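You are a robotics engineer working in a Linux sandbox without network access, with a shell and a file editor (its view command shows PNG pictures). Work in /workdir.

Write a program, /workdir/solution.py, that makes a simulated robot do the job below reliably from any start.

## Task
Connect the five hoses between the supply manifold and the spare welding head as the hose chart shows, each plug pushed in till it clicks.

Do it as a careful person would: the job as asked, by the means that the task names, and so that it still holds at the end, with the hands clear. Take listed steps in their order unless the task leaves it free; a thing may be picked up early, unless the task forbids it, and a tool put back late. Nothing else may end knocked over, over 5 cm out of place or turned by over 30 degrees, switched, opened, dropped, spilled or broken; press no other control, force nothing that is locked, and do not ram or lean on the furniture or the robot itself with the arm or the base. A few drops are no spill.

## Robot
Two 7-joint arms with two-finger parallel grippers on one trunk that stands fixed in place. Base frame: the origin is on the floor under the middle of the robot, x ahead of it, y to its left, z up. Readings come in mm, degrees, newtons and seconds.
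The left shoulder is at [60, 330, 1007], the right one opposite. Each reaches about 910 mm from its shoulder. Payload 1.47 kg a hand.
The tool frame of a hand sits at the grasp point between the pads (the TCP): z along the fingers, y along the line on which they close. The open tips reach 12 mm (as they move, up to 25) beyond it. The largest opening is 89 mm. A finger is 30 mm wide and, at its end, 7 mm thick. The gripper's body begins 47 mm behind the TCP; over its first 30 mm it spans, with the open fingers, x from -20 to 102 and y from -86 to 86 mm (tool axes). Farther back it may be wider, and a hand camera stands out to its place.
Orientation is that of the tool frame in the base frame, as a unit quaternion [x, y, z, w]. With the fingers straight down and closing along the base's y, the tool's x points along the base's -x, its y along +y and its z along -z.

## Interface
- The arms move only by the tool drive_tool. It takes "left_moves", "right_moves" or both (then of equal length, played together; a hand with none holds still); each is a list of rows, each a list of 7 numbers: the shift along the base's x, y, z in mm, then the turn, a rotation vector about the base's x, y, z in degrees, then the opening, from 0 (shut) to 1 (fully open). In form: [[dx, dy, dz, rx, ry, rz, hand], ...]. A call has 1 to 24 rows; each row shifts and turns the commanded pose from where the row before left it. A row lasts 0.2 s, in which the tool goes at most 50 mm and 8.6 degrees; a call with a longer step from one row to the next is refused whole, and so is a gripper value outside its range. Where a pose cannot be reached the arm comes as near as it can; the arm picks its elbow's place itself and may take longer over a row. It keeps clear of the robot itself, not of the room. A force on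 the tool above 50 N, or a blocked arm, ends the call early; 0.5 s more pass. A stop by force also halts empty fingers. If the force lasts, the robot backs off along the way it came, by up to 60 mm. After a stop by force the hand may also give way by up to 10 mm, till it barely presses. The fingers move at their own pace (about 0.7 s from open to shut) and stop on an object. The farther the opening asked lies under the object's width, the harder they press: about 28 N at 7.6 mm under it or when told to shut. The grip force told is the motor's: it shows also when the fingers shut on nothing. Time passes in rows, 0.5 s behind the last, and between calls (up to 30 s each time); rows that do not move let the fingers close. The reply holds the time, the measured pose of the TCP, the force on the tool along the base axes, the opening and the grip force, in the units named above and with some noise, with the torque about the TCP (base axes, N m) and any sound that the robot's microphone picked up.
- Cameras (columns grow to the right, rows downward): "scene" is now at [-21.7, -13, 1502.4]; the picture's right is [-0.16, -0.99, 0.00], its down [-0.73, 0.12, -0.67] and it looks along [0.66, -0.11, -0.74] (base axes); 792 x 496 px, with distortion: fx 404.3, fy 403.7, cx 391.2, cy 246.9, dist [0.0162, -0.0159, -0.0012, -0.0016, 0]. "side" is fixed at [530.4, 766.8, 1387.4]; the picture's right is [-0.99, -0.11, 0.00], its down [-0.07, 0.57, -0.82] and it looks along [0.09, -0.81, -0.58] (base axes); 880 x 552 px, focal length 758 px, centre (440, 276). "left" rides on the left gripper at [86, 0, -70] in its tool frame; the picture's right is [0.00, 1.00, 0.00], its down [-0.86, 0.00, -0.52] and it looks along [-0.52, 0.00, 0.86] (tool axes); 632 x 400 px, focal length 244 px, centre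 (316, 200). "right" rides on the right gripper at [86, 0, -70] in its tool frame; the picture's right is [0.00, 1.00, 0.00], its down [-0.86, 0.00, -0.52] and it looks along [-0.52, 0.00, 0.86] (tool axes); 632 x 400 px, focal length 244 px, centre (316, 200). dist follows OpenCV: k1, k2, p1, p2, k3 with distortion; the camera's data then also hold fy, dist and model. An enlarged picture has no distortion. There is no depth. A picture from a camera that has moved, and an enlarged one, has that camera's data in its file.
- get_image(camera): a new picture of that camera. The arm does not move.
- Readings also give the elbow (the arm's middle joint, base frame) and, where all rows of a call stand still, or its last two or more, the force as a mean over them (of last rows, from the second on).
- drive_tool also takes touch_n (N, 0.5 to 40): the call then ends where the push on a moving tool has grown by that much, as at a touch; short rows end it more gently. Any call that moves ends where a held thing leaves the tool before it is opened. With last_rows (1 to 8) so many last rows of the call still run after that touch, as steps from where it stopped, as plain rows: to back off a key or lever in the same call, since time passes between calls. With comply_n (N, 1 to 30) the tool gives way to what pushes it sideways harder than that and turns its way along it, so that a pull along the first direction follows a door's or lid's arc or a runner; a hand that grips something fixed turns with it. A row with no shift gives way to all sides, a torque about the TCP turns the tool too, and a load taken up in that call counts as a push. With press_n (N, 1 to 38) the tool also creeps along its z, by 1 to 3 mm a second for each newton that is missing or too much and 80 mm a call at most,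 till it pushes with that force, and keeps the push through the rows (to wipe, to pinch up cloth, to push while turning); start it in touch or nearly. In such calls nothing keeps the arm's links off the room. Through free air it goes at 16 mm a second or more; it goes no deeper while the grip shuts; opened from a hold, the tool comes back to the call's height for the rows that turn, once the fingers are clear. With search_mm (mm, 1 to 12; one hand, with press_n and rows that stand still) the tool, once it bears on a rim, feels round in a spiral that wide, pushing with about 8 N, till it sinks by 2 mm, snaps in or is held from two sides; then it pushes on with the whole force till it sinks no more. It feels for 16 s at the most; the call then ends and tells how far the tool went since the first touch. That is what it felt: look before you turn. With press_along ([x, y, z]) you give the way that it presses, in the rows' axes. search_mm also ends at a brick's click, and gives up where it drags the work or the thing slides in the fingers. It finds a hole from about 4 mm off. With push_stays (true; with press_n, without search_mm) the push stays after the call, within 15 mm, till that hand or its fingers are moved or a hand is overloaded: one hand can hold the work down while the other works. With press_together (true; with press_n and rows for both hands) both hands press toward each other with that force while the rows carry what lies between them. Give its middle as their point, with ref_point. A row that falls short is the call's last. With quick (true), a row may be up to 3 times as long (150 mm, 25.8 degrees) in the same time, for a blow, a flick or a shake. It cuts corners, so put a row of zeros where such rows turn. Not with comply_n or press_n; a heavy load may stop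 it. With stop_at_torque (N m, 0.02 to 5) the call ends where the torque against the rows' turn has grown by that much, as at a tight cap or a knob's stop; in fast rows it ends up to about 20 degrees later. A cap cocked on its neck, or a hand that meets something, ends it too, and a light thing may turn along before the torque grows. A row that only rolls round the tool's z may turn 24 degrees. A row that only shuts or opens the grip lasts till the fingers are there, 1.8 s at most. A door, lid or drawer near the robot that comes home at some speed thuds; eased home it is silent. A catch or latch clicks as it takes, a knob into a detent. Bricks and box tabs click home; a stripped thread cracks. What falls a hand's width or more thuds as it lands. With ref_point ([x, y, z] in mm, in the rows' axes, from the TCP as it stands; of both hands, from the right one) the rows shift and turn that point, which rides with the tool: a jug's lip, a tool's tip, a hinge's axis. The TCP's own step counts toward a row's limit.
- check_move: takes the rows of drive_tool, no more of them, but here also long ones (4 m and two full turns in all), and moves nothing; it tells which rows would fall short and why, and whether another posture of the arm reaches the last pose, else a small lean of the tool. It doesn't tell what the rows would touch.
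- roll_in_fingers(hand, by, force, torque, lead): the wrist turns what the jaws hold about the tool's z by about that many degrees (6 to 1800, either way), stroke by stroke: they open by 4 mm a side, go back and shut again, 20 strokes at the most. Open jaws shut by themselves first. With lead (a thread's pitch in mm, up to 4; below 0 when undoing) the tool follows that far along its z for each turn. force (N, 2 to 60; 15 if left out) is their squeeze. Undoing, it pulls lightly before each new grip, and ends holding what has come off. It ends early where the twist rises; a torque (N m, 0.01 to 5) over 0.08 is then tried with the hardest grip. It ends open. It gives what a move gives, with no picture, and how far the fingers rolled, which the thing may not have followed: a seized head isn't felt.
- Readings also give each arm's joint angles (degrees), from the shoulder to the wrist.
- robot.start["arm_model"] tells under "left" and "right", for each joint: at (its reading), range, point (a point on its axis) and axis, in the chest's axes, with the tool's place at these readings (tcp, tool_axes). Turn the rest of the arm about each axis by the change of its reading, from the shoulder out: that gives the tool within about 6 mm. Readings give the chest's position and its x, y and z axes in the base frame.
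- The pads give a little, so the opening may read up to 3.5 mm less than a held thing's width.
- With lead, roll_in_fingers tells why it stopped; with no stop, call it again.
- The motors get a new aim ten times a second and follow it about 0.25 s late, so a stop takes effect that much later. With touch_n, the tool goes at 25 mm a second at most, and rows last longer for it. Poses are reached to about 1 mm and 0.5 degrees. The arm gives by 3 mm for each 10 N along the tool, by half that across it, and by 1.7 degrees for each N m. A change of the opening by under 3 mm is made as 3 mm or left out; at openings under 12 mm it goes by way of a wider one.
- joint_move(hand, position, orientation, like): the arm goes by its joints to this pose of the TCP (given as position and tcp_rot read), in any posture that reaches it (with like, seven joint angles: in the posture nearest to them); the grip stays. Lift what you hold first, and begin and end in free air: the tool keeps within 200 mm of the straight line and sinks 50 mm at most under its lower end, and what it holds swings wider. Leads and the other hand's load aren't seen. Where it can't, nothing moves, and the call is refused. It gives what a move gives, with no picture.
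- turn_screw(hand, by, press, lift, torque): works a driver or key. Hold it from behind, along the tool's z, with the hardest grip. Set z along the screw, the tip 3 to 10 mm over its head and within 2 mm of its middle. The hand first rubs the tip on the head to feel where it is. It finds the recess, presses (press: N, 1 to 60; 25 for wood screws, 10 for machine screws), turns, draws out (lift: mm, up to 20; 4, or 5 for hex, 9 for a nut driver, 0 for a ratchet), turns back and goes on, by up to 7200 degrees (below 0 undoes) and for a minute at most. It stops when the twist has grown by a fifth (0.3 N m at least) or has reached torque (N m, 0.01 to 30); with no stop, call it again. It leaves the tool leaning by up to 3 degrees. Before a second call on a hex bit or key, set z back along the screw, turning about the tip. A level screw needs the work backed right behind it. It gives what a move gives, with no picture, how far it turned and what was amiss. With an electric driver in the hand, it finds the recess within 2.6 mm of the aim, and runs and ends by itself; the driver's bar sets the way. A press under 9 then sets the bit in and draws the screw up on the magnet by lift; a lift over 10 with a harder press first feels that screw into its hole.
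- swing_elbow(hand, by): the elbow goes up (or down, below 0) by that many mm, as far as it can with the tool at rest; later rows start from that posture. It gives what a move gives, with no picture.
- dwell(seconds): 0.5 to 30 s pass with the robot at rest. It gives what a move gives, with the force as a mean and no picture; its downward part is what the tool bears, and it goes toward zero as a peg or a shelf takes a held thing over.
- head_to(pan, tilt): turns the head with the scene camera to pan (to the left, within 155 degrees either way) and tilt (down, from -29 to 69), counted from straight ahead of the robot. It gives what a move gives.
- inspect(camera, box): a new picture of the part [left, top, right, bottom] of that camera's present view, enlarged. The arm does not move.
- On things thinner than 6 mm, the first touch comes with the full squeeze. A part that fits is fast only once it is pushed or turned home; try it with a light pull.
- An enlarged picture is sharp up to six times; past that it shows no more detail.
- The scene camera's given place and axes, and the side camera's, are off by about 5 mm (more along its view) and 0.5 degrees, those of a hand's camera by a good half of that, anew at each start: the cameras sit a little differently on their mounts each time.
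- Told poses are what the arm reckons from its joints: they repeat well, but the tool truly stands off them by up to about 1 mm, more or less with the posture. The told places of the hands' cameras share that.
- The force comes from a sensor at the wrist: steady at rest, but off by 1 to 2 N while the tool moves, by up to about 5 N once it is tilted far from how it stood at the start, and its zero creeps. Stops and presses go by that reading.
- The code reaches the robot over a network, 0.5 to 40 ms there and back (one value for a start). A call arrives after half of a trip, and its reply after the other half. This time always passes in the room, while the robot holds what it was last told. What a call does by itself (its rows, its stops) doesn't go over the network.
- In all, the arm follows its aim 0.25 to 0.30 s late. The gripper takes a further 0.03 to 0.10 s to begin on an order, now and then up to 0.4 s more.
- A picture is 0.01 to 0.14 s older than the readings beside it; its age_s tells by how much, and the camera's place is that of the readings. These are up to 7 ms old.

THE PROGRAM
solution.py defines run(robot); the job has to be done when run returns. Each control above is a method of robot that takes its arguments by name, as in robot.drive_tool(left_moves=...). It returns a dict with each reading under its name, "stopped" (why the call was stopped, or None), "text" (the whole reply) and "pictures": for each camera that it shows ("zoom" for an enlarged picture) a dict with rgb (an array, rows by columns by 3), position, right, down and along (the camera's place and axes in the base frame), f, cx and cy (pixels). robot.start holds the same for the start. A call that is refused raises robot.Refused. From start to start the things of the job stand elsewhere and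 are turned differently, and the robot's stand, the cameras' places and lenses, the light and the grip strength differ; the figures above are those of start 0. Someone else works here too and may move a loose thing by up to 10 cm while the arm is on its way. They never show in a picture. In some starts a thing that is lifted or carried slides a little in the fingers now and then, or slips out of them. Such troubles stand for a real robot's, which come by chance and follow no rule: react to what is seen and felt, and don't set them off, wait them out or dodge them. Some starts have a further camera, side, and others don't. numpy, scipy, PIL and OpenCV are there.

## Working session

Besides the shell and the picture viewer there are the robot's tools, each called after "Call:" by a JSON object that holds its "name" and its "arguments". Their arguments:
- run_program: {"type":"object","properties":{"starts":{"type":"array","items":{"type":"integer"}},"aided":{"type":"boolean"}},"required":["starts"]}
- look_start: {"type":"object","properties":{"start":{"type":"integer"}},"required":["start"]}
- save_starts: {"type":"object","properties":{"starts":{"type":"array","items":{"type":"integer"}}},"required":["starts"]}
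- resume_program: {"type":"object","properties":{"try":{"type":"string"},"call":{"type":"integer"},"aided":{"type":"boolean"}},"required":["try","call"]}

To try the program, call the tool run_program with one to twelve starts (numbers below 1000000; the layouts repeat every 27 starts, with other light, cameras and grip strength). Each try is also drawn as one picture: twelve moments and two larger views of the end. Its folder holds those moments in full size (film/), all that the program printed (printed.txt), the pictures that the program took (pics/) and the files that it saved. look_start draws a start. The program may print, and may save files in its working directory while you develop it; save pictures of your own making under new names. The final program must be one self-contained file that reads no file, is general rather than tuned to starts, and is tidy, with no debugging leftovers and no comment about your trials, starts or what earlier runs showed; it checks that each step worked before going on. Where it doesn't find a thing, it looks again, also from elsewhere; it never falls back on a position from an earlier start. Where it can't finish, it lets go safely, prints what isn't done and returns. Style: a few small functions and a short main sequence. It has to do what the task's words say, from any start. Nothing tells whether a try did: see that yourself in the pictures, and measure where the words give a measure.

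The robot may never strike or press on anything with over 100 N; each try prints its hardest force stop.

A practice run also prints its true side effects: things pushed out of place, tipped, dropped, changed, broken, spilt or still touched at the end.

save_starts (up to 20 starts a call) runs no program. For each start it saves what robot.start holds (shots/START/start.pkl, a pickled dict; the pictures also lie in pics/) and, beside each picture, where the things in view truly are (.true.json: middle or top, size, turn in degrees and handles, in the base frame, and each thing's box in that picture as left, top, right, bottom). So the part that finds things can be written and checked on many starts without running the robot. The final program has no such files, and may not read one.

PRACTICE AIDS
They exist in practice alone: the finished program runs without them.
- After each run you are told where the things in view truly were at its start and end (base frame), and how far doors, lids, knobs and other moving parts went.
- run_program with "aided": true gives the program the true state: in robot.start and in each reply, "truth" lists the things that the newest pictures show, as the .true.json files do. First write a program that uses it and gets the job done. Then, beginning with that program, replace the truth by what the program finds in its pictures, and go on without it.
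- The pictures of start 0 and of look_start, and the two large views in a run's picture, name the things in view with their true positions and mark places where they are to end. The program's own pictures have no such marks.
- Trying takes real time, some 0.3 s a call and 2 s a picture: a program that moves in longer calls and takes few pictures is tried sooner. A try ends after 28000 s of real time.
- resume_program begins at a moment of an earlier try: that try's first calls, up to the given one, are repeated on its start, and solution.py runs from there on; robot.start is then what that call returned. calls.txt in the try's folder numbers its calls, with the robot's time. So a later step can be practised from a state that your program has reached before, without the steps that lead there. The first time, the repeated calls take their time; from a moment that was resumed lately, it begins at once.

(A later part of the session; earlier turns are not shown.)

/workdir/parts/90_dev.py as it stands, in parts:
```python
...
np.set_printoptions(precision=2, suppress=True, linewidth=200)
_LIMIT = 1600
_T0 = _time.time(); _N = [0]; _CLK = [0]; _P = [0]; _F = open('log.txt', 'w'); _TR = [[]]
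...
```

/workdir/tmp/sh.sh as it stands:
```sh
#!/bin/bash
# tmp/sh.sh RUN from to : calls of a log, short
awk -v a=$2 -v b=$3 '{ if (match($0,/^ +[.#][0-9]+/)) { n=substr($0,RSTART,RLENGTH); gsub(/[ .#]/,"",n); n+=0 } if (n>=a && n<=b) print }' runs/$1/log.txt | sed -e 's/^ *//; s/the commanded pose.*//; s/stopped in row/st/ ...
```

```bash
cd /workdir && sed -i 's/_LIMIT = 1600/_LIMIT = 2800/' parts/90_dev.py && tmp/sh.sh 034_start57 32 135 | grep -vE "dwell None $|^\.[0-9]+ dwell None \[\('.',\[[0-9,-]*\],[0-9]*\),\('.',\[[0-9,-]*\],[0-9]*\)\] *$XX" | grep -E "Spot|fit_sl|recheck|RAISE|SOUND|n1 d\[0. 0. 0.\]|out of reach" | cut -c1-200 | head -50
```

```text
#32 t38 best_spot -> Spot(9 blue left->HOSE [640. 198.] az-38 tilt8 None) hang380 covered []
#35 t43 confirm_spot -> Spot(11.5 blue left->HOSE [652. 188.] az-60 tilt0 None) hang395 
.39 t55 l n1 d[0. 0. 0.] -> [652.1,188.9,765] F[0.1,0.1,0.3] gap24.8 
.40 t56 l n1 d[0. 0. 0.] -> [652.1,188.9,765] F[0.2,0.1,0.1] gap5.6 
#53 t97 fit_sleeve -> Plug([ 676.3 -61.9 1059.9] yaw126.6 pitch-47.3 0.79) ERR [-0.2 -0.6 -0.5] tilt 44
#59 t103 fit_sleeve -> Plug([ 674.9 -62.5 1060.9] yaw125.4 pitch-45.7 1.00) ERR [-0.5 -0.1 0.6] tilt 44
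.62 t111 r n1 d[0. 0. 0.] -> [677.1,-81.1,1068.3] F[0.4,-0.5,-0.1] gap13.6 
.65 t127 l n1 d[0. 0. 0.] -> [610.2,100.9,1000.2] F[0.5,-0.9,-0.5] gap24.3 
#77 t162 fit_sleeve -> Plug([614.7 -63. 946.8] yaw-173.3 pitch-37.9 0.67) ERR [ 0. 2.4 -1.9] tilt 55
#83 t170 fit_sleeve -> Plug([615.2 -63.5 946.5] yaw-178 pitch-36.2 0.92) ERR [ 0.4 2.3 -2. ] tilt 55
.86 t178 l n1 d[0. 0. 0.] -> [622.2,-45.9,953.9] F[-0.1,1.1,0.9] gap14.1 
.87 t184 l n24 d[-17.6 150.3 14.4] T7 -> [610.2,49,962.6] F[-0.2,1.9,0.8] gap14.1 ['left hand out of reach,approached as far as the arm can: row 16 (row 16: the arm is stretched; short by 4 
.87 t184 r n24 d[ -14.3 -10.2 -236.1] T7 -> [600.7,-47.3,1313.2] F[0.3,-0.4,0] gap13.6 ['left hand out of reach,approached as far as the arm can: row 16 (row 16: the arm is stretched; short 
.88 t185 l n24 d[-17.6 150.3 14.4] T7 -> [608.9,51.3,964.2] F[-0.3,1.5,1.1] gap14.1 ['left hand out of reach,approached as far as the arm can: row 1 (row 1: the arm is stretched; short by 3 
.88 t185 r n24 d[ -14.3 -10.2 -236.1] T7 -> [600.5,-47.9,1303.4] F[0.2,-0.6,0] gap13.6 ['left hand out of reach,approached as far as the arm can: row 1 (row 1: the arm is stretched; short by
.90 t189 l n24 d[ 30.6 110.1 -59.9] T7 -> [603.3,64.9,964.7] F[-0.2,1.4,1] gap14.1 ['left hand out of reach,approached as far as the arm can: row 1 (row 1: the arm is stretched; short by 6 m
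.90 t189 r n24 d[ 31. -8. -237.2] T7 -> [600.3,-48.8,1274.6] F[0.1,-0.5,0] gap13.6 ['left hand out of reach,approached as far as the arm can: row 1 (row 1: the arm is stretched; short by 6 m
.91 t190 l n20 d[ 25.5 91.8 -49.9] T7 -> [602.8,68.8,962.8] F[-0.3,1.6,1.1] gap14.1 ['left hand out of reach,approached as far as the arm can: row 2 (row 2: the arm is stretched; short by 7 
.91 t190 r n20 d[ 25.8 -6.7 -197.7] T7 -> [603.1,-49,1254.3] F[0.1,-0.4,0.1] gap13.6 ['left hand out of reach,approached as far as the arm can: row 2 (row 2: the arm is stretched; short by 7
.92 t191 l n24 d[ 33.5 105.4 -79.4] T7 -> [601.7,70.5,961.4] F[-0.5,1.7,1.2] gap14.1 ['left hand out of reach,approached as far as the arm can: row 1 (row 1: the arm is stretched; short by 4
.92 t191 r n24 d[ 30.8 -7.7 -237.6] T7 -> [604.5,-49.8,1244.6] F[0.2,-0.4,0] gap13.6 ['left hand out of reach,approached as far as the arm can: row 1 (row 1: the arm is stretched; short by 4
.93 t193 l n21 d[ 29.3 92.2 -69.4] T7 -> [601.1,74.3,957.7] F[-0.3,1.4,1.1] gap14.1 ['left hand out of reach,approached as far as the arm can: row 2 (row 2: the arm is stretched; short by 7 
.93 t193 r n21 d[ 27. -6.7 -207.9] T7 -> [606.9,-50.3,1224.6] F[0.3,-0.4,0.1] gap13.6 ['left hand out of reach,approached as far as the arm can: row 2 (row 2: the arm is stretched; short by 
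#95 t194 fit_sleeve -> Plug([586. 67.6 939.4] yaw104 pitch-42.8 0.96) ERR [-1.1 -1.2 -1.7] tilt 48
#95 t194 recheck_plug -> Plug([ 7.9 -0.3 21.8] yaw-0 pitch12.1 0.96) 
.96 t195 l n24 d[ 36.3 90.4 -67.4] -> [600.7,75.3,957.5] F[-0.4,1.3,0.9] gap14.1 ['left hand out of reach,approached as far as the arm can: row 1 (row 1: the arm is stretched; short by 4 mm 
.97 t196 l n24 d[ 36.3 90.4 -67.4] -> [600.2,79,955.5] F[-0.5,1.4,1] gap14.1 ['left hand out of reach,approached as far as the arm can: row 2 (row 2: the arm is stretched; short by 6 mm ']
#98 t199 RAISE the left hand did not arrive (out of reach)
setback: the left hand did not arrive (out of reach)
#99 t200 SOUND ['heard: thud']
.99 t200 l n1 d[0. 0. 0.] -> [602.8,90.7,947.1] F[-0.5,1.3,1.5] gap24.8 ['heard: thud']
.100 t200 l n10 d[52.3 38.5 62.3] T7 -> [602.8,90.7,947] F[-0.6,1.4,1.3] gap24.8 ['left hand out of reach,approached as far as the arm can: row 1 (row 1: the arm is stretched; short by 10 mm
.108 t242 r n24 d[ 0.4 33.4 234.1] T7 -> [608.9,-72.2,1249.7] F[0.3,-0.4,-0.4] gap13.6 ['right hand out of reach,approached as far as the arm can: row 16 (row 16: the arm is stretched; short
.109 t243 r n14 d[ 0.2 19.5 136.5] T7 -> [609.2,-72,1251.6] F[0.3,-0.4,-0.5] gap13.6 ['right hand out of reach,approached as far as the arm can: row 1 (row 1: the arm is stretched; short by 
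#116 t256 RAISE the left hand does not see the blue plug
.118 t261 r n23 d[ 0.8 32. 218.4] T7 -> [608.8,-72.3,1255.5] F[0.2,-0.5,-0.6] gap13.6 ['right hand out of reach,approached as far as the arm can: row 1 (row 1: the arm is stretched; short by
#125 t274 RAISE the left hand does not see the blue plug
#135 t298 RAISE the left hand does not see the blue plug
```

```bash
cd /workdir && W=330 tmp/sh.sh 034_start57 84 87 q; W=300 tmp/sh.sh 034_start57 99 110 q | sed "s/hand out of reach,approached as far as the arm can//"
```

```text
.84 t173 l n8 d[ -1.9 -32.7 -127.7] -> [630.7,34.3,969.8] F[0,1.2,1] gap44.8 q[-141,-46,133,92,106,104,109] 
.85 t176 l n9 d[ -7.8 -79.2 -15.3] T7 -> [622.1,-46.7,953.9] F[0.1,1.1,0.7] gap44.8 q[-135,-48,137,90,110,96,110] 
.86 t178 l n1 d[0. 0. 0.] -> [622.2,-45.9,953.9] F[-0.1,1.1,0.9] gap14.1 q[-135,-48,137,90,110,96,110] 
.87 t184 l n24 d[-17.6 150.3 14.4] T7 -> [610.2,49,962.6] F[-0.2,1.9,0.8] gap14.1 q[-164,-73,133,19,91,126,114] ['left hand out of reach,approached as far as the arm can: row 16 (row 16: the arm is stretched; short by 4 m']
.87 t184 r n24 d[ -14.3 -10.2 -236.1] T7 -> [600.7,-47.3,1313.2] F[0.3,-0.4,0] gap13.6 q[6,-8,19,100,12,28,-11] ['left hand out of reach,approached as far as the arm can: row 16 (row 16: the arm is stretched; short by 4 m']
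#99 t200 SOUND ['heard: thud']
.99 t200 l n1 d[0. 0. 0.] -> [602.8,90.7,947.1] F[-0.5,1.3,1.5] gap24.8 q[-162,-84,55,24,161,143,96] ['heard: thud']
.100 t200 l n10 d[52.3 38.5 62.3] T7 -> [602.8,90.7,947] F[-0.6,1.4,1.3] gap24.8 q[-162,-84,55,24,161,143,96] ['left : row 1 (row 1: the arm is stretched; short by 10 mm']
.101 t204 l n13 d[-262.8 389.3 53. ] -> [340,479.2,1000.3] F[-0.1,-0.1,-0.1] gap88.8 q[-132,-94,46,132,60,124,-92] 
.102 t207 joint_move left q[-20,-32,-7,140,-4,71,-24] 
.103 t208 r n3 d[ 0. 0. 25.] T7 -> [607,-50.6,1250] F[0.3,-0.3,-0.4] gap13.6 q[4,-7,22,105,2,28,2] 
.104 t218 r n24 d[ -0.1 0.2 -233.8] T7 -> [607.9,-50.1,1019.8] F[1,-0.1,2.9] gap13.6 q[16,7,1,120,-80,-6,78] 
.105 t225 r n15 d[ -0. 0.1 -146.2] T7 -> [606.7,-49.9,871.2] F[0.3,-0.3,0.2] gap13.6 q[-6,25,32,115,-151,13,142] 
.106 t235 r n24 d[ 3.3 -42.5 228.8] T7 -> [609.4,-92.9,1099.4] F[0,-0.2,-0.4] gap13.6 q[15,26,-2,64,-155,-57,141] 
.107 t235 l n1 d[0.3 0.5 0.2] -> [339.8,479.2,1001] F[0,-0.1,-0.1] gap88.8 q[-20,-32,-6,140,-4,71,-25] 
.108 t242 r n24 d[ 0.4 33.4 234.1] T7 -> [608.9,-72.2,1249.7] F[0.3,-0.4,-0.4] gap13.6 q[16,36,-8,24,-147,-72,150] ['right : row 16 (row 16: the arm is stretched; short by 6 ']
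.109 t243 r n14 d[ 0.2 19.5 136.5] T7 -> [609.2,-72,1251.6] F[0.3,-0.4,-0.5] gap13.6 q[16,36,-9,25,-147,-72,150] ['right : row 1 (row 1: the arm is stretched; short by 8 mm']
.110 dwell None [('b',[622,-80,751],70),('b',[629,-53,1249],120)]
```

```bash
cd /workdir && wc -l parts/*.py && cat parts/60_steps.py
```

```text
  230 parts/10_base.py
   66 parts/20_ports.py
   98 parts/30_plugs.py
  132 parts/40_arm.py
  130 parts/50_cell.py
  407 parts/60_steps.py
   62 parts/90_dev.py
 1125 total


# ---------------------------------------------------------------- steps

class Head:
    """The head camera's enlarged views of the two halves of the table."""

    def __init__(self, robot):
        self.robot = robot
        robot.head_to(pan=0, tilt=50)
        view = Picture(robot.get_image(camera="scene")["pictures"]["scene"])
        self.boxes = {hand: view.box(level_patch(np.array([660, 260 * side, TABLE_Z]), 220, 320, 20))
                      for hand, side in SIDE.items()}
        self.errors = dict.fromkeys(SIDE, 0)

    def look(self):
        return [Picture(self.robot.inspect(camera="scene", box=self.boxes[hand])["pictures"]["zoom"], self.errors[hand])
                for hand in SIDE]


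def look_down(arm, camera, points=None):
    """Put the hand camera at a place, looking straight down past the open fingers, and take a picture."""
    rotation, arm.opening = tool(0, 30), FULL_OPEN
    arm.move(camera - rotation.apply(CAMERA_MOUNT), rotation, slack=np.inf)
    return arm.look(points)


def measure_block(arm, scene):
    """Calibrate the hand camera on the fingers and find the ports on this hand's side."""
    rough = find_row(scene, arm.side)
    for x, y in ((600, 200), (640, 280), (560, 120)):
        picture = look_down(arm, np.array([x, y * arm.side, PORT_Z + 230]))
        arm.camera_error = camera_error(picture, arm.position, arm.rotation, arm.gap)
        rough = find_row([picture], arm.side) if rough is None else rough
        if rough is None:
            continue
        pictures = [look_down(arm, rough + [-105, aside, 175], level_patch(rough, 40, 125, 5)) for aside in (-50, 50)]
        block, rough = fit_ports(pictures, rough), None
        if block is not None:
            return block
    raise Setback(f"the ports on the {arm.name} are not seen")


def survey(arms, head):
    """Find both blocks, and correct the head camera by them."""
    scene, blocks = head.look(), {}
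    for hand, arm in arms.items():
        blocks[hand] = measure_block(arm, scene)
        arm.park()
    for hand, block in blocks.items():
        seen = fit_ports(scene, block.mouths[2])
        head.errors[hand] = 0 if seen is None else block.mouths[2] - seen.mouths[2]
    return Bench(blocks)


def choose_spot(bench, arms, head):
    """The next place to grip, as the head sees it or else as the hands do; None if there is none."""
    spot = bench.best_spot(head.look())
    if spot is None and any(map(bench.open_sides, CHART)):
        pictures = []
        for arm in arms.values():
            pictures += [look_down(arm, np.array([600, y * arm.side, TABLE_Z + 300])) for y in (400, 100)]
            arm.park()
        spot = bench.best_spot(pictures)
    return spot


def confirm_spot(bench, arm, spot):
    """Look at a spot from straight above; returns the best grip that this hand has near it."""
    centre = np.r_[spot.tips[:2], TABLE_Z]
    picture = look_down(arm, centre + 250 * Z)
    near = [seen for seen in bench.spots([picture], spot.colour, level_patch(centre, 150, 200))
            if seen.hand == spot.hand and seen.cost < spot.cost + 6]
    if not near:
        raise Setback(f"no place to grip the {spot.colour} hose where it was seen")
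    return min(near, key=lambda seen: seen.cost + np.linalg.norm(seen.tips - spot.tips) / 50)


def measure_plug(arm, colour, poses, space, axes):
    """The plug in a grid of space and along one of the axes, from two poses of the hand."""
    arm.opening, pictures = FULL_OPEN, []
    low, high = space.min((0, 1, 2)), space.max((0, 1, 2))
    for pose in poses:
        arm.move(*pose, slack=np.inf)
        pictures.append(arm.look(grid(*zip(low - [20, 20, 0], high + [20, 20, 0]))))
    plugs = find_plugs(pictures, colour, space, axes, least=0.55)
    plugs.sort(key=lambda plug: np.linalg.norm(plug.centre - (low + high) / 2) / (high - low)[0] - 2 * plug.score)
    for plug in plugs[:2]:
        plug = fit_sleeve(pictures, colour, centre_lengthwise(pictures, colour, plug))
        if plug.score >= 0.55:
            return plug
    raise Setback(f"the {arm.name} hand does not see the {colour} plug")


def lower_fingers(arm, tips, rotation):
    """Bring the half open fingers down to a place, or onto the table if they meet it there."""
    position = tcp(tips, rotation)
    arm.opening = GRIP_OPEN
    arm.move(np.r_[position[:2], TABLE_Z + 130], rotation)
    arm.move(position + 45 * Z, rotation, step=20, touch_n=7)
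    way = position + 4 * Z - arm.position
    arm.shift(np.r_[np.tile(way / 12, (12, 1)), np.tile(-0.7 * Z, (12, 1))], touch_n=4)
    if arm.position[2] > position[2] + 4.5:
        raise Setback(f"something lies under the {arm.name} hand")


def take_lying_plug(arm, spot):
    rough = spot.plug
    across = np.cross(Z, rough.axis)
    across *= np.sign(across @ (SHOULDER[arm.name] - rough.centre))
    poses = [(tcp(spot.tips, spot.rotation) + 115 * Z - 30 * rough.axis + aside * across, spot.rotation) for aside in (100, 0)]
    space = rough.centre + grid(np.arange(-30, 31, 2), np.arange(-30, 31, 2), np.arange(-3, 37, 3))
    axes = directions(grid(np.arange(-15, 46, 15), bearing(rough.axis) + np.arange(-15, 16, 7.5)))
    plug = measure_plug(arm, spot.colour, poses, space, axes)
    lying = plug._replace(centre=np.r_[plug.centre[:2], max(plug.centre[2] - 3, TABLE_Z + SLEEVE_WIDTH / 2)])
    lower_fingers(arm, *sleeve_grip(lying, np.degrees(np.arcsin(spot.rotation.apply(X)[2]))))
    arm.hold(plug, spot.colour)


def take_lying_hose(arm, spot):
    lower_fingers(arm, spot.tips, spot.rotation)
    arm.move(arm.position - 9 * abs(spot.rotation.apply(Y)[2]) * Z)  # the lower finger of a leaning hand rises as it shuts
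    arm.grip(0)
    if not 3.5 < arm.gap < 8:
        raise Setback(f"the fingers closed to {arm.gap} mm instead of on the {spot.colour} hose")
    arm.hang = spot.hang


def reach_port(arm, tips, rotation):
    """Put the half open fingers round a plug that sticks in its port."""
    arm.opening = GRIP_OPEN
    arm.move(tcp(tips, rotation) + 70 * Z, rotation, step=25)
    arm.move(tcp(tips, rotation), step=8, touch_n=7)


def unplug(arm, spot):
    reach_port(arm, spot.tips, spot.rotation)
    arm.hold(spot.plug, spot.colour)
    arm.move(arm.position - 35 * spot.plug.axis, step=3)


def lift(arm):
    """Raise what the hand holds clear of the blocks and the other hoses."""
    x, y, z = arm.position
    arm.carry(np.array([min(x, 680), y, z + 25]))
    arm.carry(np.array([np.clip(x, 580, HOIST_X), y, 870]))


def peel(arm):
    """Rise over the bend of the hose, so that it comes off the table without sliding."""
    y = arm.position[1] - (200 * arm.rotation.apply(X)[1] if arm.plug else 0)
    arm.carry(np.array([HOIST_X, arm.side * np.clip(arm.side * y, -180, 400), 1100]), tool(-45 * arm.side, 40))


def hoist(arm, hang, azimuth):
    """Hold the hose up so that its far end hangs free; where that is caught, work it loose from either side."""
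    pose = np.array([HOIST_X, 40 * arm.side, HANGING_Z + hang]), tool(azimuth * arm.side, 75)
    for aside in (-150, 200):
        with suppress(Setback):
            return arm.carry(*pose)
        arm.carry(arm.position + [-50, aside * arm.side, -80])
    arm.carry(*pose)


def find_hanging_plug(arm, colour, centre):
    """Look down on the plug that hangs near a place: widely, then closely till it stays where it was seen."""
    axes = directions(grid(np.arange(-18, 91, 18), np.arange(0, 360, 30)))
    views = [([-146, 175 * arm.side, 253], tool(100 * arm.side, -11)), ([0, 235 * arm.side, 120], tool(100 * arm.side, -55))]
    for reach, step, away in [(124, 4, 1.35)] + 3 * [(24, 2, 1)]:
        poses = [(centre + np.multiply(offset, away) - view.apply(CAMERA_MOUNT), view) for offset, view in views]
        space = centre + grid(*[np.arange(-reach, reach + 1, 2)] * 2, np.arange(-reach, reach + 1, step))
        plug = measure_plug(arm, colour, poses, space, axes)
        if away == 1 and distance(plug.centre, centre) < 6:
            return plug
        centre = plug.centre
    raise Setback(f"the {colour} plug does not hang still")


def grip_from_side(arm, plug, colour):
    tips, rotation = hanging_grip(plug, heading(-80 * arm.side))
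    position, fingers = tcp(tips, rotation), rotation.apply(Z)
    if fingers[2] > 0.4:
        raise Setback(f"the {colour} plug points away from the {arm.name} hand")
    arm.opening = 45
    arm.move(position - 80 * fingers, rotation)
    arm.move(position, rotation, step=10, touch_n=7)
    arm.hold(plug, colour)


def take_hanging_plug(holder, taker, colour):
    """Hoist the hose and grip its far plug with the other hand; failing that, hold it otherwise and look again."""
    for higher, azimuth in ((0, -45), (0, -45), (-130, -20), (130, -45), (0, -10), (-130, -45), (0, -70)):
        taker.retire()
        hoist(holder, min(holder.hang + higher, FULL_HANG), azimuth)
        holder.robot.dwell(seconds=4)
        below = holder.position + (0 if holder.plug else 85) * holder.rotation.apply(Z)
        with suppress(Setback):
            plug = find_hanging_plug(taker, colour, np.r_[below[:2], HANGING_Z + 20])
            return grip_from_side(taker, plug, colour)
    raise Setback(f"the hanging {colour} plug cannot be taken")


def hand_over(holder, other):
    """Raise the hand that has a plug over the one that has only the hose, which then lets go."""
    with suppress(Setback):
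        carry({arm: (np.array([HOIST_X, 100 * arm.side, height]), turn(Y, -25) * tool(70 * arm.side))
               for arm, height in ((holder, 1120), (other, 1000))})
    if holder.load() > NOTHING:
        other.retire()


def take_both_plugs(arms, colour):
    """Get a plug into each hand: the one with the better hold hoists the hose, the other takes what hangs from it."""
    for _ in range(7):
        other, holder = sorted(arms, key=Arm.load)
        if other.load() == PLUG:
            return
        if holder.load() == NOTHING:
            break
        if other.load() == HOSE:
            hand_over(holder, other)
        else:
            take_hanging_plug(holder, other, colour)
    raise Setback(f"the {colour} hose keeps slipping from the hands")


def carry_to_ports(bench, arms, colour):
    """Lower the hose over the others, with the plugs ending just before their ports."""
    for back, rise in ((100, 170), (25, 40), (20, 0)):
        ports = {arm: bench.port(colour, arm.name) for arm in arms}
        carry({arm: port_pose(mouth - back * axis + rise * Z, axis, arm.plug) for arm, (mouth, axis) in ports.items()})


def recheck_plug(arm, colour):
    """Where the plug sits in the fingers now, in the tool's axes. One view tells little of its distance."""
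    if arm.load() < PLUG:
        raise Setback(f"the {colour} plug slipped from the {arm.name} hand")
    was = to_base(arm.plug, arm.position, arm.rotation)
    picture = arm.look(level_patch(was.centre, 32, 32))
    seen = fit_sleeve([picture], colour, centre_lengthwise([picture], colour, was), gripped=True)
    sight = unit(seen.centre - picture.origin)
    deeper = (seen.centre - was.centre) @ sight
    seen = seen._replace(centre=seen.centre + (np.clip(deeper, -1.5, 1.5) - deeper) * sight)
    return to_tool(seen, arm.position, arm.rotation) if seen.score >= 0.4 else arm.plug


def enter_port(arm, colour, mouth, axis):
    """Feel the tip of the held plug into its port. Its height is known least, as the hose's weight may tip it up."""
    for lower in (1, 5, -3):
        arm.plug = recheck_plug(arm, colour)
        position, rotation = port_pose(mouth - lower * Z, axis, arm.plug)
        arm.move(position - 6 * axis, rotation, step=5)
        arm.move(position - 2 * axis, rotation, step=2)
        arm.shift(np.tile(axis, (14, 1)), touch_n=9)
        if (arm.position - position) @ axis < 3.5:
            arm.shift(np.zeros((2, 3)), press_n=12, search_mm=5, press_along=axis.tolist())
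        offset = arm.position - position
        if offset @ axis > 3.5 and np.linalg.norm(np.cross(offset, axis)) < 7:
            return
        arm.move(arm.position - 20 * axis, step=5, slack=np.inf)
    raise Setback(f"the {colour} plug does not find its port")


def push_home(arm, mouth, axis):
    """Push the plug on, rocking it about its tip if it sticks, and tell whether it clicked."""
    way = unit(axis + 0.3 * Z).tolist()  # a little upwards, since the wrist bends down under the push

    def press(rock, force):
        rows = np.outer([1, 1, 1, 1, 0, 0, 0, 0], np.r_[0, 0, 0, np.cross(Z, axis) * rock / 4])
        reply = drive({arm: rows}, press_n=force, press_along=way, ref_point=(mouth + 6 * axis - arm.position).tolist())
        return "snap" in reply["text"]

    for rock in (0, 4, -8, 12, -16, 8):
        clicked = press(rock, 29)
        if clicked:
            press(-rock / 2, 25)
            break
    return press(0, 1) or clicked


def seat_plugs(bench, arm, colours):
    """Look at these ports from above, note which are filled, and push in the plugs that stand out."""
    block = bench.blocks[arm.name]
    for last_look in (False, False, True):
        picture = look_down(arm, block.mouths[2] - 30 * block.axis + 200 * Z, level_patch(block.mouths[2] - 20 * X, 35, 115, 5))
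        gaps = {(colour, arm.name): seat_gap(picture, colour, *bench.port(colour, arm.name)) for colour in colours}
        for end, gap in gaps.items():
            clicked = bench.plugged.pop(end, False)
            if gap is not None:
                bench.plugged[end] = gap < (LOOSE_GAP if clicked else SEATED_GAP)
        loose = [end for end in gaps if not bench.plugged.get(end, True)]
        if last_look or not loose:
            break
        for end in loose:
            mouth, axis = bench.port(*end)
            reach_port(arm, mouth - (gaps[end] + SLEEVE_LENGTH + 17) * axis - 9 * Z, tool(bearing(axis), TILTS[0]))
            arm.grip(0)
            bench.plugged[end] = arm.load() > NOTHING and push_home(arm, mouth, axis)
            arm.withdraw()
    arm.park()


def lay_down(arms):
    """Lower what these hands hold onto the table, drawing it out lengthwise so that it cannot spring off."""
    for arm in arms:
        if arm.position[0] > 640:
            arm.carry(np.r_[640, arm.position[1:]])
    if len(arms) == 1 and arms[0].position[2] > 1150:
        arm = arms[0]
        arm.carry(np.array([620, -100 * arm.side, min(arm.position[2], 1380)]))
        arm.carry(np.array([620, 170 * arm.side, 1130]), tool(20 * arm.side, 30))
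    for height in (880, TABLE_Z + 45):
        carry({arm: (np.array([640, 380 / len(arms) * arm.side, height]), tool(80 * arm.side)) for arm in arms})


def let_go(arms):
    """Take the empty hands away, then lay down what the others hold."""
    laden = [arm for arm in arms if arm.load() > NOTHING and arm.position[2] > TABLE_Z + 45]
    for arm in arms:
        if arm not in laden:
            arm.retire()
    if laden:
        with suppress(Setback):
            lay_down(laden)
    for arm in laden:
        arm.retire()


def take_up(bench, arm, spot):
    """Grip a hose at a spot and lift it."""
    bench.tried.append(spot)
    if (spot.colour, arm.name) in bench.plugged:
        unplug(arm, spot)
        del bench.plugged[spot.colour, arm.name]
    else:
        spot = bench.tried[-1] = confirm_spot(bench, arm, spot)
        (take_lying_plug if spot.plug else take_lying_hose)(arm, spot)
    lift(arm)
    bench.uppermost = spot.colour


def plug_in(bench, arms, colour):
    """Put the plugs that these hands hold into their ports, one after the other."""
    carry_to_ports(bench, arms, colour)
    for arm in arms:
        mouth, axis = bench.port(colour, arm.name)
        enter_port(arm, colour, mouth, axis)
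        bench.plugged[colour, arm.name] = push_home(arm, mouth, axis)
        arm.retire()


def connect_both_ends(bench, arms, colour):
    """Connect the hose that one hand has lifted. If a plug slips or does not enter, the other hand lifts it anew."""
    for last_try in (False, False, True):
        peel(max(arms, key=Arm.load))
        take_both_plugs(arms, colour)
        try:
            return plug_in(bench, arms, colour)
        except Setback as setback:
            other, holder = sorted(arms, key=Arm.load)
            if last_try or holder.load() == NOTHING or len(bench.open_sides(colour)) < 2:
                raise
            print("setback:", setback)
            other.retire()
            lift(holder)


def connect_hose(bench, arms, spot):
    """Take a hose up at a spot and put its loose plugs into their ports."""
    colour = spot.colour
    take_up(bench, arms[spot.hand], spot)
    working = [arms[side] for side in bench.open_sides(colour)]
    (connect_both_ends if len(working) == 2 else plug_in)(bench, working, colour)
    bench.tried = [earlier for earlier in bench.tried if earlier.colour != colour]
    for arm in working:
        if not bench.plugged[colour, arm.name]:
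            seat_plugs(bench, arm, [colour])


def unfinished(bench):
    """The hose ends that are not known to be home in their ports."""
    return [end for end in product(CHART, SIDE) if not (bench and bench.plugged.get(end))]


def run(robot):
    arms, head, bench = {hand: Arm(robot, hand) for hand in SIDE}, Head(robot), None
    let_go(arms.values())
    final_checks = 0
    for _ in range(MAX_TRIES):
        try:
            bench = bench or survey(arms, head)
            spot = choose_spot(bench, arms, head)
            if spot is not None:
                connect_hose(bench, arms, spot)
                continue
            for arm in arms.values():
                seat_plugs(bench, arm, CHART)
            final_checks += 1
            if not unfinished(bench) or final_checks == 3:
                break
        except (Setback, robot.Refused) as setback:
            print("setback:", setback)
            let_go(arms.values())
    for colour, side in unfinished(bench):
        print(f"not done: {colour} hose to {CHART[colour][side]}")
    if not unfinished(bench):
        print("all five hoses are connected")
```

```bash
cd /workdir && cat parts/10_base.py parts/40_arm.py parts/90_dev.py build.sh
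```

```text
"""Connect the five hoses between the welding head and the supply manifold.

One hand takes a hose off the table and hoists it, the other takes the plug that hangs at its far end. Each hand then
feels its plug into the port on its own side and pushes till it clicks. Last, all ports are checked from above.
Lengths are in mm and angles in degrees, in the base frame unless said otherwise.
"""
from collections import namedtuple
from contextlib import suppress
from itertools import product

import cv2
import numpy as np
from scipy import ndimage
from scipy.optimize import least_squares
from scipy.spatial.transform import Rotation

# The left hand serves the welding head, the right hand the manifold. Ports are listed from left to right.
PORT_LABELS = {"left": ["NOZZLE", "COOL IN", "COOL OUT", "PURGE", "CROSS JET"],
               "right": ["WATER OUT", "WATER BACK", "ARGON", "JET AIR", "DRY AIR"]}
CHART = {"blue": {"left": "COOL IN", "right": "WATER OUT"},
         "red": {"left": "COOL OUT", "right": "WATER BACK"},
         "green": {"left": "NOZZLE", "right": "ARGON"},
         "yellow": {"left": "CROSS JET", "right": "JET AIR"},
         "white": {"left": "PURGE", "right": "DRY AIR"}}
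SIDE = {"left": 1, "right": -1}
SHOULDER = {"left": np.array([60, 330, 1007]), "right": np.array([60, -330, 1007])}

TABLE_Z = 740
TABLE_BROWN = np.array([95.0, 68.0, 54.0])
PORT_Z = TABLE_Z + 58
PORT_STEPS = 48 * np.arange(2, -3, -1)
HOSE_WIDTH, SLEEVE_WIDTH, SLEEVE_LENGTH, TIP_LENGTH = 6, 14, 28, 14
X, Y, Z = np.eye(3)

# Boxes round the solid parts of each block, from the mouth of its middle port: (inward, left, up).
SOLIDS = {"left": [((8, -131, -40), (82, 131, 42)), ((10, 131, -38), (80, 220, 38)), ((22, -186, -26), (68, -131, 24))],
          "right": [((8, -135, -40), (100, 135, 42))]}

# Grids of points on the fingers, the knuckles and the camera of a hand, from its fingertips, in the tool's axes.
HAND_OUTLINE = [([-16, 0, 16], range(-45, 46, 15), [-50]), ([-25, 0, 34], range(-63, 64, 21), [-65, -90]),
                ([55, 80, 108], [-20, 20], [-80])]

FULL_OPEN, GRIP_OPEN = 89, 25
FINGER_WIDTH, FINGER_REACH = 30, 25  # the latter of the nearly shut fingertips beyond the TCP
WRIST_BEHIND, WRIST_ASIDE, ARM_LENGTH = 247, 76, 635  # the wrist from the TCP, and at most from the shoulder
CAMERA_MOUNT = np.array([86.0, 0.0, -70.0])
REST_POSTURE = [-20, -32, -6, 140, -3, 71, -25]
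TILTS = (12, 0, 25)  # of the fingers on a level plug: the first is the best, the last reaches farthest

HOIST_X, HANGING_Z = 610, 950  # about where the far plug of a hoisted hose is to hang
FULL_HANG, HALF_HOSE = 520, 260  # of that plug below a hand that holds the other plug; from a plug to the hose's bend
SEATED_GAP, LOOSE_GAP = 1, 4  # seen between sleeve and port: under the first a plug is home, over the second it is not

HOSE_GRIP_COST, COVERED_COST, HOOK_COST, REDO_COST, SWAP_COST = 6, 10, 12, 12, 1
RANK = {"blue": 0, "red": 0, "yellow": 0, "green": 1, "white": 2}  # long spans stand in the air, so they go on last
MAX_TRIES = 40
NOTHING, HOSE, PLUG = range(3)  # what a hand holds

Block = namedtuple("Block", "mouths axis")  # of the five ports, and the way into them
Plug = namedtuple("Plug", "centre axis score")  # middle of the sleeve, direction of the tip
Spot = namedtuple("Spot", "cost colour hand tips rotation plug hang", defaults=[None, FULL_HANG])  # no plug: on the hose


class Setback(Exception):
    """A step did not work; the hands let go and the job goes on from a new look."""


# ---------------------------------------------------------------- geometry

def unit(v):
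    return v / np.linalg.norm(v, axis=-1, keepdims=True)


def distance(a, b):
    return np.linalg.norm(a - b, axis=-1)


def dot(a, b):
    return (a * b).sum(-1, keepdims=True)


def turn(axis, degrees):
    return Rotation.from_rotvec(axis * degrees, degrees=True)


def heading(degrees):
    a = np.radians(degrees)
    return np.stack([np.cos(a), np.sin(a), 0 * a], -1)


def bearing(v):
    return np.degrees(np.arctan2(v[..., 1], v[..., 0]))


def directions(angles):
    """Unit vectors for pairs of dip and bearing."""
    return Rotation.from_euler("yz", angles.reshape(-1, 2), degrees=True).apply(X)


def nearest_turn(degrees, to):
    return degrees + 360 * round((to - degrees) / 360)


def grid(*ranges):
    return np.stack(np.meshgrid(*ranges, indexing="ij"), -1).astype(float)


def level_patch(centre, half_x, half_y, step=2):
    return centre + grid(np.arange(-half_x, half_x + 1, step), np.arange(-half_y, half_y + 1, step), [0])[:, :, 0]


def around(centre, axis, offsets, normal=Z):
    """Points at (along, across) offsets from each centre, in the plane of its axis square to the normal."""
    across = unit(np.cross(normal, axis))
    offsets = np.reshape(offsets, (-1, 2))
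    return centre[..., None, :] + axis[..., None, :] * offsets[:, :1] + across[..., None, :] * offsets[:, 1:]


def tool(azimuth=0, tilt=0, roll=0):
    """Fingers down with the hand camera towards the azimuth; tilt swings the fingertips that way too."""
    return turn(Z, azimuth) * turn(X, roll) * turn(Y, -tilt) * turn(X, 180)


def azimuth_of(rotation):
    return bearing(rotation.apply(Y)) + 90


def sleeve_grip(plug, tilt):
    """Place of the fingertips and turn of the tool on a lying plug; the front of the sleeve stays free."""
    azimuth, half = bearing(plug.axis), FINGER_WIDTH / 2 * heading(tilt)
    return plug.centre + (10 - half[0]) * heading(azimuth) + (half[1] - SLEEVE_WIDTH / 2) * Z, tool(azimuth, tilt)


def hanging_grip(plug, way):
    """The same on a hanging plug, with the fingers coming along a level way and not from below."""
    frame = Rotation.align_vectors([plug.axis, way], [X, -Z], weights=[np.inf, 1])[0]
    rotation = frame * tool(0, np.clip(np.degrees(np.arcsin(plug.axis @ way)), TILTS[0], 40))
    return plug.centre + frame.apply([8.5, 0, -3]) - FINGER_WIDTH / 2 * rotation.apply(X), rotation


def tcp(tips, rotation):
    return tips - FINGER_REACH * rotation.apply(Z)


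def reach_cost(hand, position, rotation):
    """Grows as the arm has to stretch for this pose of the TCP, without bound where it cannot."""
    fingers = rotation.apply(Z)
    wrist = position - WRIST_BEHIND * fingers - SHOULDER[hand]
    stretch = np.hypot(wrist @ fingers, np.linalg.norm(np.cross(wrist, fingers)) - WRIST_ASIDE)
    return max(0, 2 + (stretch - ARM_LENGTH) / 30) if stretch < ARM_LENGTH else np.inf


def wrist_azimuth(hand, position, rotation):
    """The azimuth of a pose as the wrist reaches it, and how far that is from the middle of the wrist's range."""
    middle = bearing(position - SHOULDER[hand]) - 22 * SIDE[hand]
    azimuth = nearest_turn(azimuth_of(rotation), middle)
    return azimuth, abs(azimuth - middle)


def port_pose(mouth, axis, held):
    """The pose that puts the tip of a held plug at a port's mouth."""
    upright = tool(bearing(axis))
    rotation = Rotation.align_vectors([axis], [upright.apply(held.axis)])[0] * upright
    return mouth - (SLEEVE_LENGTH / 2 + TIP_LENGTH) * axis - rotation.apply(held.centre), rotation


def to_tool(plug, position, rotation):
    return plug._replace(centre=rotation.inv().apply(plug.centre - position), axis=rotation.inv().apply(plug.axis))


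def to_base(plug, position, rotation):
    return plug._replace(centre=position + rotation.apply(plug.centre), axis=rotation.apply(plug.axis))


# ---------------------------------------------------------------- pictures

def ramp(value, low, high):
    return np.clip((value - low) / (high - low), 0, 1)


def colour_layers(raw, balance, spread):
    """How much each pixel looks like each hose, any hose, bare metal and the table.

    Colours fade where they are overexposed, so they spread by some pixels into glare.
    """
    rgb = raw * balance
    r, g, b = np.moveaxis(rgb, -1, 0)
    low, high = rgb.min(-1), rgb.max(-1)
    grey = ramp(b / (r + 10), 0.64, 0.78) * ramp(low / (high + 10), 0.55, 0.7)
    layers = {"blue": ramp((b - np.maximum(r, g)) / (b + 25), 0.1, 0.28),
              "green": ramp((g - np.maximum(r, b)) / (g + 25), 0.0, 0.18),
              "red": ramp((r - g - 1.5 * abs(g - b)) / (r + 25), 0.15, 0.36),
              "yellow": ramp((g - b - 1.5 * abs(r - g)) / (r + 25), 0.06, 0.24)}
    pale_yellow = ramp(raw[..., :2].min(-1), 232, 246) * ramp(raw[..., 1] - raw[..., 2], 4, 14)
    layers["yellow"] = np.maximum(layers["yellow"], pale_yellow * ndimage.maximum_filter(layers["yellow"], spread))
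    for colour, channel in (("yellow", 1), ("blue", 2)):
        layers[colour] = np.maximum(layers[colour], ramp(raw[..., channel], 235, 248) * ndimage.grey_closing(layers[colour], spread))
    layers["white"] = grey * ramp(low, 65, 100) * (1 - layers["yellow"])
    hose = np.maximum.reduce(list(layers.values()))
    return {**layers, "hose": hose, "metal": grey * ramp(low, 35, 60),
            "table": ramp((r - b) / (r + 25), 0.12, 0.22) * (1 - hose)}


class Picture:
    """A picture whose layers are read at points in space."""

    def __init__(self, data, shift=0):
        self.origin = np.array(data["position"]) + shift
        self.axes = np.array([data["right"], data["down"], data["along"]])
        self.f, self.middle = data["f"], np.array([data["cx"], data["cy"]]) - 0.5
        rgb = cv2.GaussianBlur(np.asarray(data["rgb"], np.float32), (0, 0), 0.7)
        self.layers = dict(zip("rgb", np.moveaxis(rgb, -1, 0)))
        table = grid(np.arange(480, 760, 5), np.arange(-520, 520, 5), [TABLE_Z])
        seen = np.stack([self.read(channel, table) for channel in "rgb"], -1).reshape(-1, 3)
        brown = seen[(seen[:, 0] > 1.25 * seen[:, 2] + 8) & (seen[:, 1] < 1.8 * seen[:, 2])]
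        balance = TABLE_BROWN / np.median(brown, 0) if len(brown) > 20 else 1
        self.layers.update(colour_layers(rgb, np.float32(balance), int(12 * self.f / (self.origin[2] - TABLE_Z))))

    def pixel(self, points):
        local = (points - self.origin) @ self.axes.T
        return self.middle + self.f * local[..., :2] / np.maximum(local[..., 2:], 1e-3)

    def box(self, points):
        """The part of the picture that holds these points."""
        pixels = np.clip(self.pixel(points).reshape(-1, 2), 0, self.layers["r"].shape[::-1])
        return [int(value) for value in (*pixels.min(0), *pixels.max(0))]

    def read(self, layer, points):
        columns, rows = np.moveaxis(self.pixel(points), -1, 0)
        return ndimage.map_coordinates(self.layers[layer], [rows, columns], order=1)


# ---------------------------------------------------------------- the arms

def drive(rows, **options):
    """Play rows of shifts and turns for one arm or both; returns the last reply, which tells of any stop."""
    robot, count = next((arm.robot, len(own)) for arm, own in rows.items())
    for first in range(0, count, 24):
        reply = robot.drive_tool(**{arm.name + "_moves": [[*row, arm.opening / FULL_OPEN] for row in own[first:first + 24].tolist()]
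                                    for arm, own in rows.items()}, **options)
        for arm in rows:
            arm.note(reply)
        if reply["stopped"]:
            break
    return reply


def move(poses, step=40, slack=6, **options):
    """Take one arm or both straight to their poses; a stop or a miss is a setback."""
    rows = {arm: arm.route(*pose, 20) for arm, pose in poses.items()}
    shift, swing = np.max([np.linalg.norm(own.reshape(-1, 2, 3), axis=2).max(0) for own in rows.values()], 0)
    count = int(20 * max(shift / step, swing / min(7, step / 2))) + 1
    reply = drive({arm: arm.route(*pose, count) for arm, pose in poses.items()}, **options)
    for arm, (position, _) in poses.items():
        if reply["stopped"] or np.linalg.norm(position - arm.position) > slack:
            raise Setback(f"the {arm.name} hand did not arrive ({reply['stopped'] or 'out of reach'})")


def carry(poses, slack=np.inf):
    """Move with a hose or a plug in the fingers, stopping where it catches."""
    move(poses, step=10, slack=slack, touch_n=7)
    for arm in poses:
        if arm.load() == NOTHING:
            raise Setback(f"the hose slipped from the {arm.name} hand")


class Arm:
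    """Moves, grip and camera of one hand. Its azimuth counts on through whole turns of the wrist."""

    def __init__(self, robot, name):
        self.robot, self.name, self.side = robot, name, SIDE[name]
        self.opening, self.camera_error = FULL_OPEN, np.zeros(3)
        self.plug = None  # the plug in the fingers, in the tool's axes
        self.hang = FULL_HANG  # how far the hose hangs down from the fingers
        self.azimuth = self.side * robot.start[name + "_joint angles"][6]
        self.note(robot.start)
        self.first_view = Picture(robot.start["pictures"][name]), self.position, self.rotation

    def note(self, reply):
        self.position = np.array(reply[self.name + "_position"])
        self.rotation = Rotation.from_quat(reply[self.name + "_tcp_rot"])
        self.gap = reply[self.name + "_finger_gap"]
        self.joints = np.array(reply[self.name + "_joint angles"])
        self.azimuth = nearest_turn(azimuth_of(self.rotation), self.azimuth)

    def load(self):
        if self.opening > 0 or self.gap < 1.5:
            return NOTHING
        return PLUG if self.plug and self.gap > 12.5 else HOSE

    def route(self, position, rotation, count):
        """So many rows that lead straight to a pose, the wrist turning the way that its range allows."""
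        rotation = self.rotation if rotation is None else rotation
        azimuth = nearest_turn(azimuth_of(rotation), self.azimuth)
        if abs(azimuth - self.azimuth) > 50:
            azimuth = wrist_azimuth(self.name, position, rotation)[0]
        lean = turn(Z, -self.azimuth) * self.rotation
        swing = (turn(Z, -azimuth) * rotation * lean.inv()).as_rotvec(degrees=True)
        parts = np.linspace(0, 1, count + 1)[:, None]
        poses = turn(Z, self.azimuth + parts * (azimuth - self.azimuth)) * turn(swing, parts) * lean
        return np.c_[np.tile((position - self.position) / count, (count, 1)), (poses[1:] * poses[:-1].inv()).as_rotvec(degrees=True)]

    def shift(self, shifts, **options):
        return drive({self: np.c_[shifts, np.zeros_like(shifts)]}, **options)

    def move(self, position, rotation=None, **options):
        move({self: (position, rotation)}, **options)

    def carry(self, position, rotation=None):
        carry({self: (position, rotation)})

    def grip(self, opening):
        self.opening, self.plug = opening, None
        self.shift(np.zeros((1, 3)))

    def hold(self, plug, colour):
        """Shut the fingers on the sleeve of a plug."""
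        self.grip(0)
        if not 13.2 < self.gap < 15.5:
            raise Setback(f"the fingers closed to {self.gap} mm instead of on the {colour} plug")
        held = to_tool(plug, self.position, self.rotation)
        self.plug, self.hang = Plug(held.centre * [1, 0, 1], unit(held.axis * [1, 0, 1]), held.score), FULL_HANG

    def withdraw(self):
        """Open a little and back out along the fingers; if a hose catches on a knuckle, step aside from it."""
        self.grip(max(GRIP_OPEN, self.opening))
        goal = self.position - 90 * self.rotation.apply(Z)
        for aside in (0, 40, -40):
            with suppress(Setback):
                self.move(goal + aside * self.rotation.apply(Y), step=10, slack=np.inf, touch_n=7)
                return
            with suppress(Setback):
                self.move(self.position + 10 * self.rotation.apply(Z), step=5, touch_n=7)

    def park(self):
        """Rise clear of the work and go where the head camera sees the whole table."""
        if self.position[2] < 890:
            self.move(np.r_[self.position[:2], 900], step=25, slack=np.inf)
        self.opening = FULL_OPEN
        self.move(np.array([340, 480 * self.side, 1000]), tool(), slack=np.inf)
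        if abs(self.joints - REST_POSTURE).max() > 45:
            with suppress(self.robot.Refused):
                self.note(self.robot.joint_move(hand=self.name, position=self.position.tolist(),
                                                orientation=tool().as_quat().tolist(), like=REST_POSTURE))
                self.azimuth = 0

    def retire(self):
        if self.opening < FULL_OPEN:
            self.withdraw()
        with suppress(Setback):
            self.park()

    def look(self, points=None):
        """A picture from the hand camera once the arm has settled, enlarged round the points if there are any."""
        self.note(self.robot.dwell(seconds=0.5))
        if points is None:
            data = self.robot.get_image(camera=self.name)["pictures"][self.name]
        else:
            picture, position, rotation = self.first_view
            box = picture.box(position + (rotation * self.rotation.inv()).apply(points.reshape(-1, 3) - self.position))
            data = self.robot.inspect(camera=self.name, box=box)["pictures"]["zoom"]
        return Picture(data, self.rotation.apply(self.camera_error))


# ======== dev logging ========
import time as _time, builtins as _b
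np.set_printoptions(precision=2, suppress=True, linewidth=200)
_LIMIT = 2800
_T0 = _time.time(); _N = [0]; _CLK = [0]; _P = [0]; _F = open('log.txt', 'w'); _TR = [[]]
def print(*a):
    _b.print(*a, file=_F, flush=True)
    if str(a[0]).startswith(('END', 'all five')): _b.print(*a)
def _fmt(v):
    if isinstance(v, Plug): return 'Plug(%s yaw%.1f pitch%.1f %.2f)' % (v.centre.round(1), bearing(v.axis), np.degrees(np.arcsin(v.axis[2])), v.score)
    if isinstance(v, Spot): return 'Spot(%.1f %s %s->%s %s az%.0f tilt%.0f %s) hang%.0f' % (v.cost, v.colour, v.hand, 'plug' if v.plug else 'HOSE', v.tips[:2].round(), bearing(v.rotation.apply(X)), np.degrees(np.arccos(min(1, -v.rotation.apply(Z)[2]))), _fmt(v.plug), v.hang)
    if isinstance(v, Block): return 'Block(%s yaw %.2f)' % (v.mouths[2], bearing(v.axis))
    if isinstance(v, Rotation): return 'az%.0f' % bearing(v.apply(X))
    if isinstance(v, (list, tuple)): return '[' + ', '.join(map(_fmt, v)) + ']'
    return str(v)
def _log(*a): print('  #%d t%.0f' % (_N[0], _CLK[0]), *a)
def _wrap(owner, name):
    f = getattr(owner, name) if owner else globals()[name]
    def g(*a, **k):
        r = f(*a, **k); extra = ''
        if name == 'fit_sleeve' and _TR[0]:
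            t = min(_TR[0], key=lambda t: np.linalg.norm(np.array(t['centre']) - r.centre))
            extra = 'ERR %s tilt %s' % ((r.centre + 6 * r.axis - t['centre']).round(1), t.get('tilt'))
        if name == 'best_spot': extra = 'covered %s' % list(a[0].covered)
        _log(name, '->', _fmt(r), extra); return r
    setattr(owner, name, g) if owner else globals().__setitem__(name, g)
for _n in 'camera_error fit_ports confirm_spot fit_sleeve recheck_plug push_home seat_gap'.split(): _wrap(None, _n)
_wrap(Bench, 'best_spot')
_init = Setback.__init__
Setback.__init__ = lambda s, m: (_log('RAISE', m[:70]), _init(s, m))[1]
class _Robot:
    def __init__(s, r): s.r = r; s.start = r.start
    def __getattr__(s, n):
        if n == 'Refused': return s.r.Refused
        def f(**k):
            try: r = getattr(s.r, n)(**k)
            except s.r.Refused as e:
                _log('REFUSED', n, e); raise
            if _CLK[0] > _LIMIT: raise TimeoutError
            _N[0] += 1; _CLK[0] = r.get('clock', _CLK[0])
            extra = [l[:110].replace('the force on the tool changed by as much as was asked','TOUCH') for l in r['text'].split('\n') if l and not l.startswith(('left_', 'right_', 'chest', 'head pan', 'clock', 'left joints', 'right joints'))]
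            if any('heard' in e and 'snap' not in e for e in extra): _log('SOUND', extra)
            if n == 'drive_tool':
              for h in [h for h in SIDE if h + '_moves' in k]:
                rows = np.array(k[h + '_moves'])
                print('      .%d t%.0f %s n%d d%s %s-> %s F%s gap%.1f q%s %s' % (_N[0], _CLK[0], h[0], len(rows), rows[:, :3].sum(0).round(1), 'T%s ' % k['touch_n'] if 'touch_n' in k else 'P%s ' % k['press_n'] if 'press_n' in k else '',
                      r[h + '_position'], r[h + '_contact_force'], r[h + '_finger_gap'], np.round(r[h + '_joint angles']).astype(int).tolist(), extra or ''))
            elif n == 'joint_move':
                print('      .%d t%.0f joint_move %s q%s %s' % (_N[0], _CLK[0], k['hand'], np.round(r[k['hand'] + '_joint angles']).astype(int).tolist(), extra or ''))
            else:
                _TR[0] = [t for t in r.get('truth', []) if t['name'].endswith('plug')]
                T = [(t['name'][0], t['centre'], t.get('tilt')) for t in _TR[0] if abs(t['centre'][2] - 747) > 3 and not (t['centre'][0] == 718 and t['centre'][2] == 798)]
                print('      .%d %s %s' % (_N[0], n, k.get('camera')), 'p%d' % _P[0] if n in ('inspect', 'get_image') else '', T or '')
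                _P[0] += n in ('inspect', 'get_image')
            return r
        return f
_run = run
def run(robot):
    with suppress(TimeoutError): _run(_Robot(robot))
    print('END calls', _N[0], 'clock', _CLK[0], 'real', round(_time.time() - _T0))
#!/bin/bash
cd /workdir
if [ "$1" = final ]; then cat parts/[0-8]*.py > solution.py; else cat parts/[0-9]*.py > solution.py; fi
python3 -m py_compile solution.py && wc -l solution.py
```

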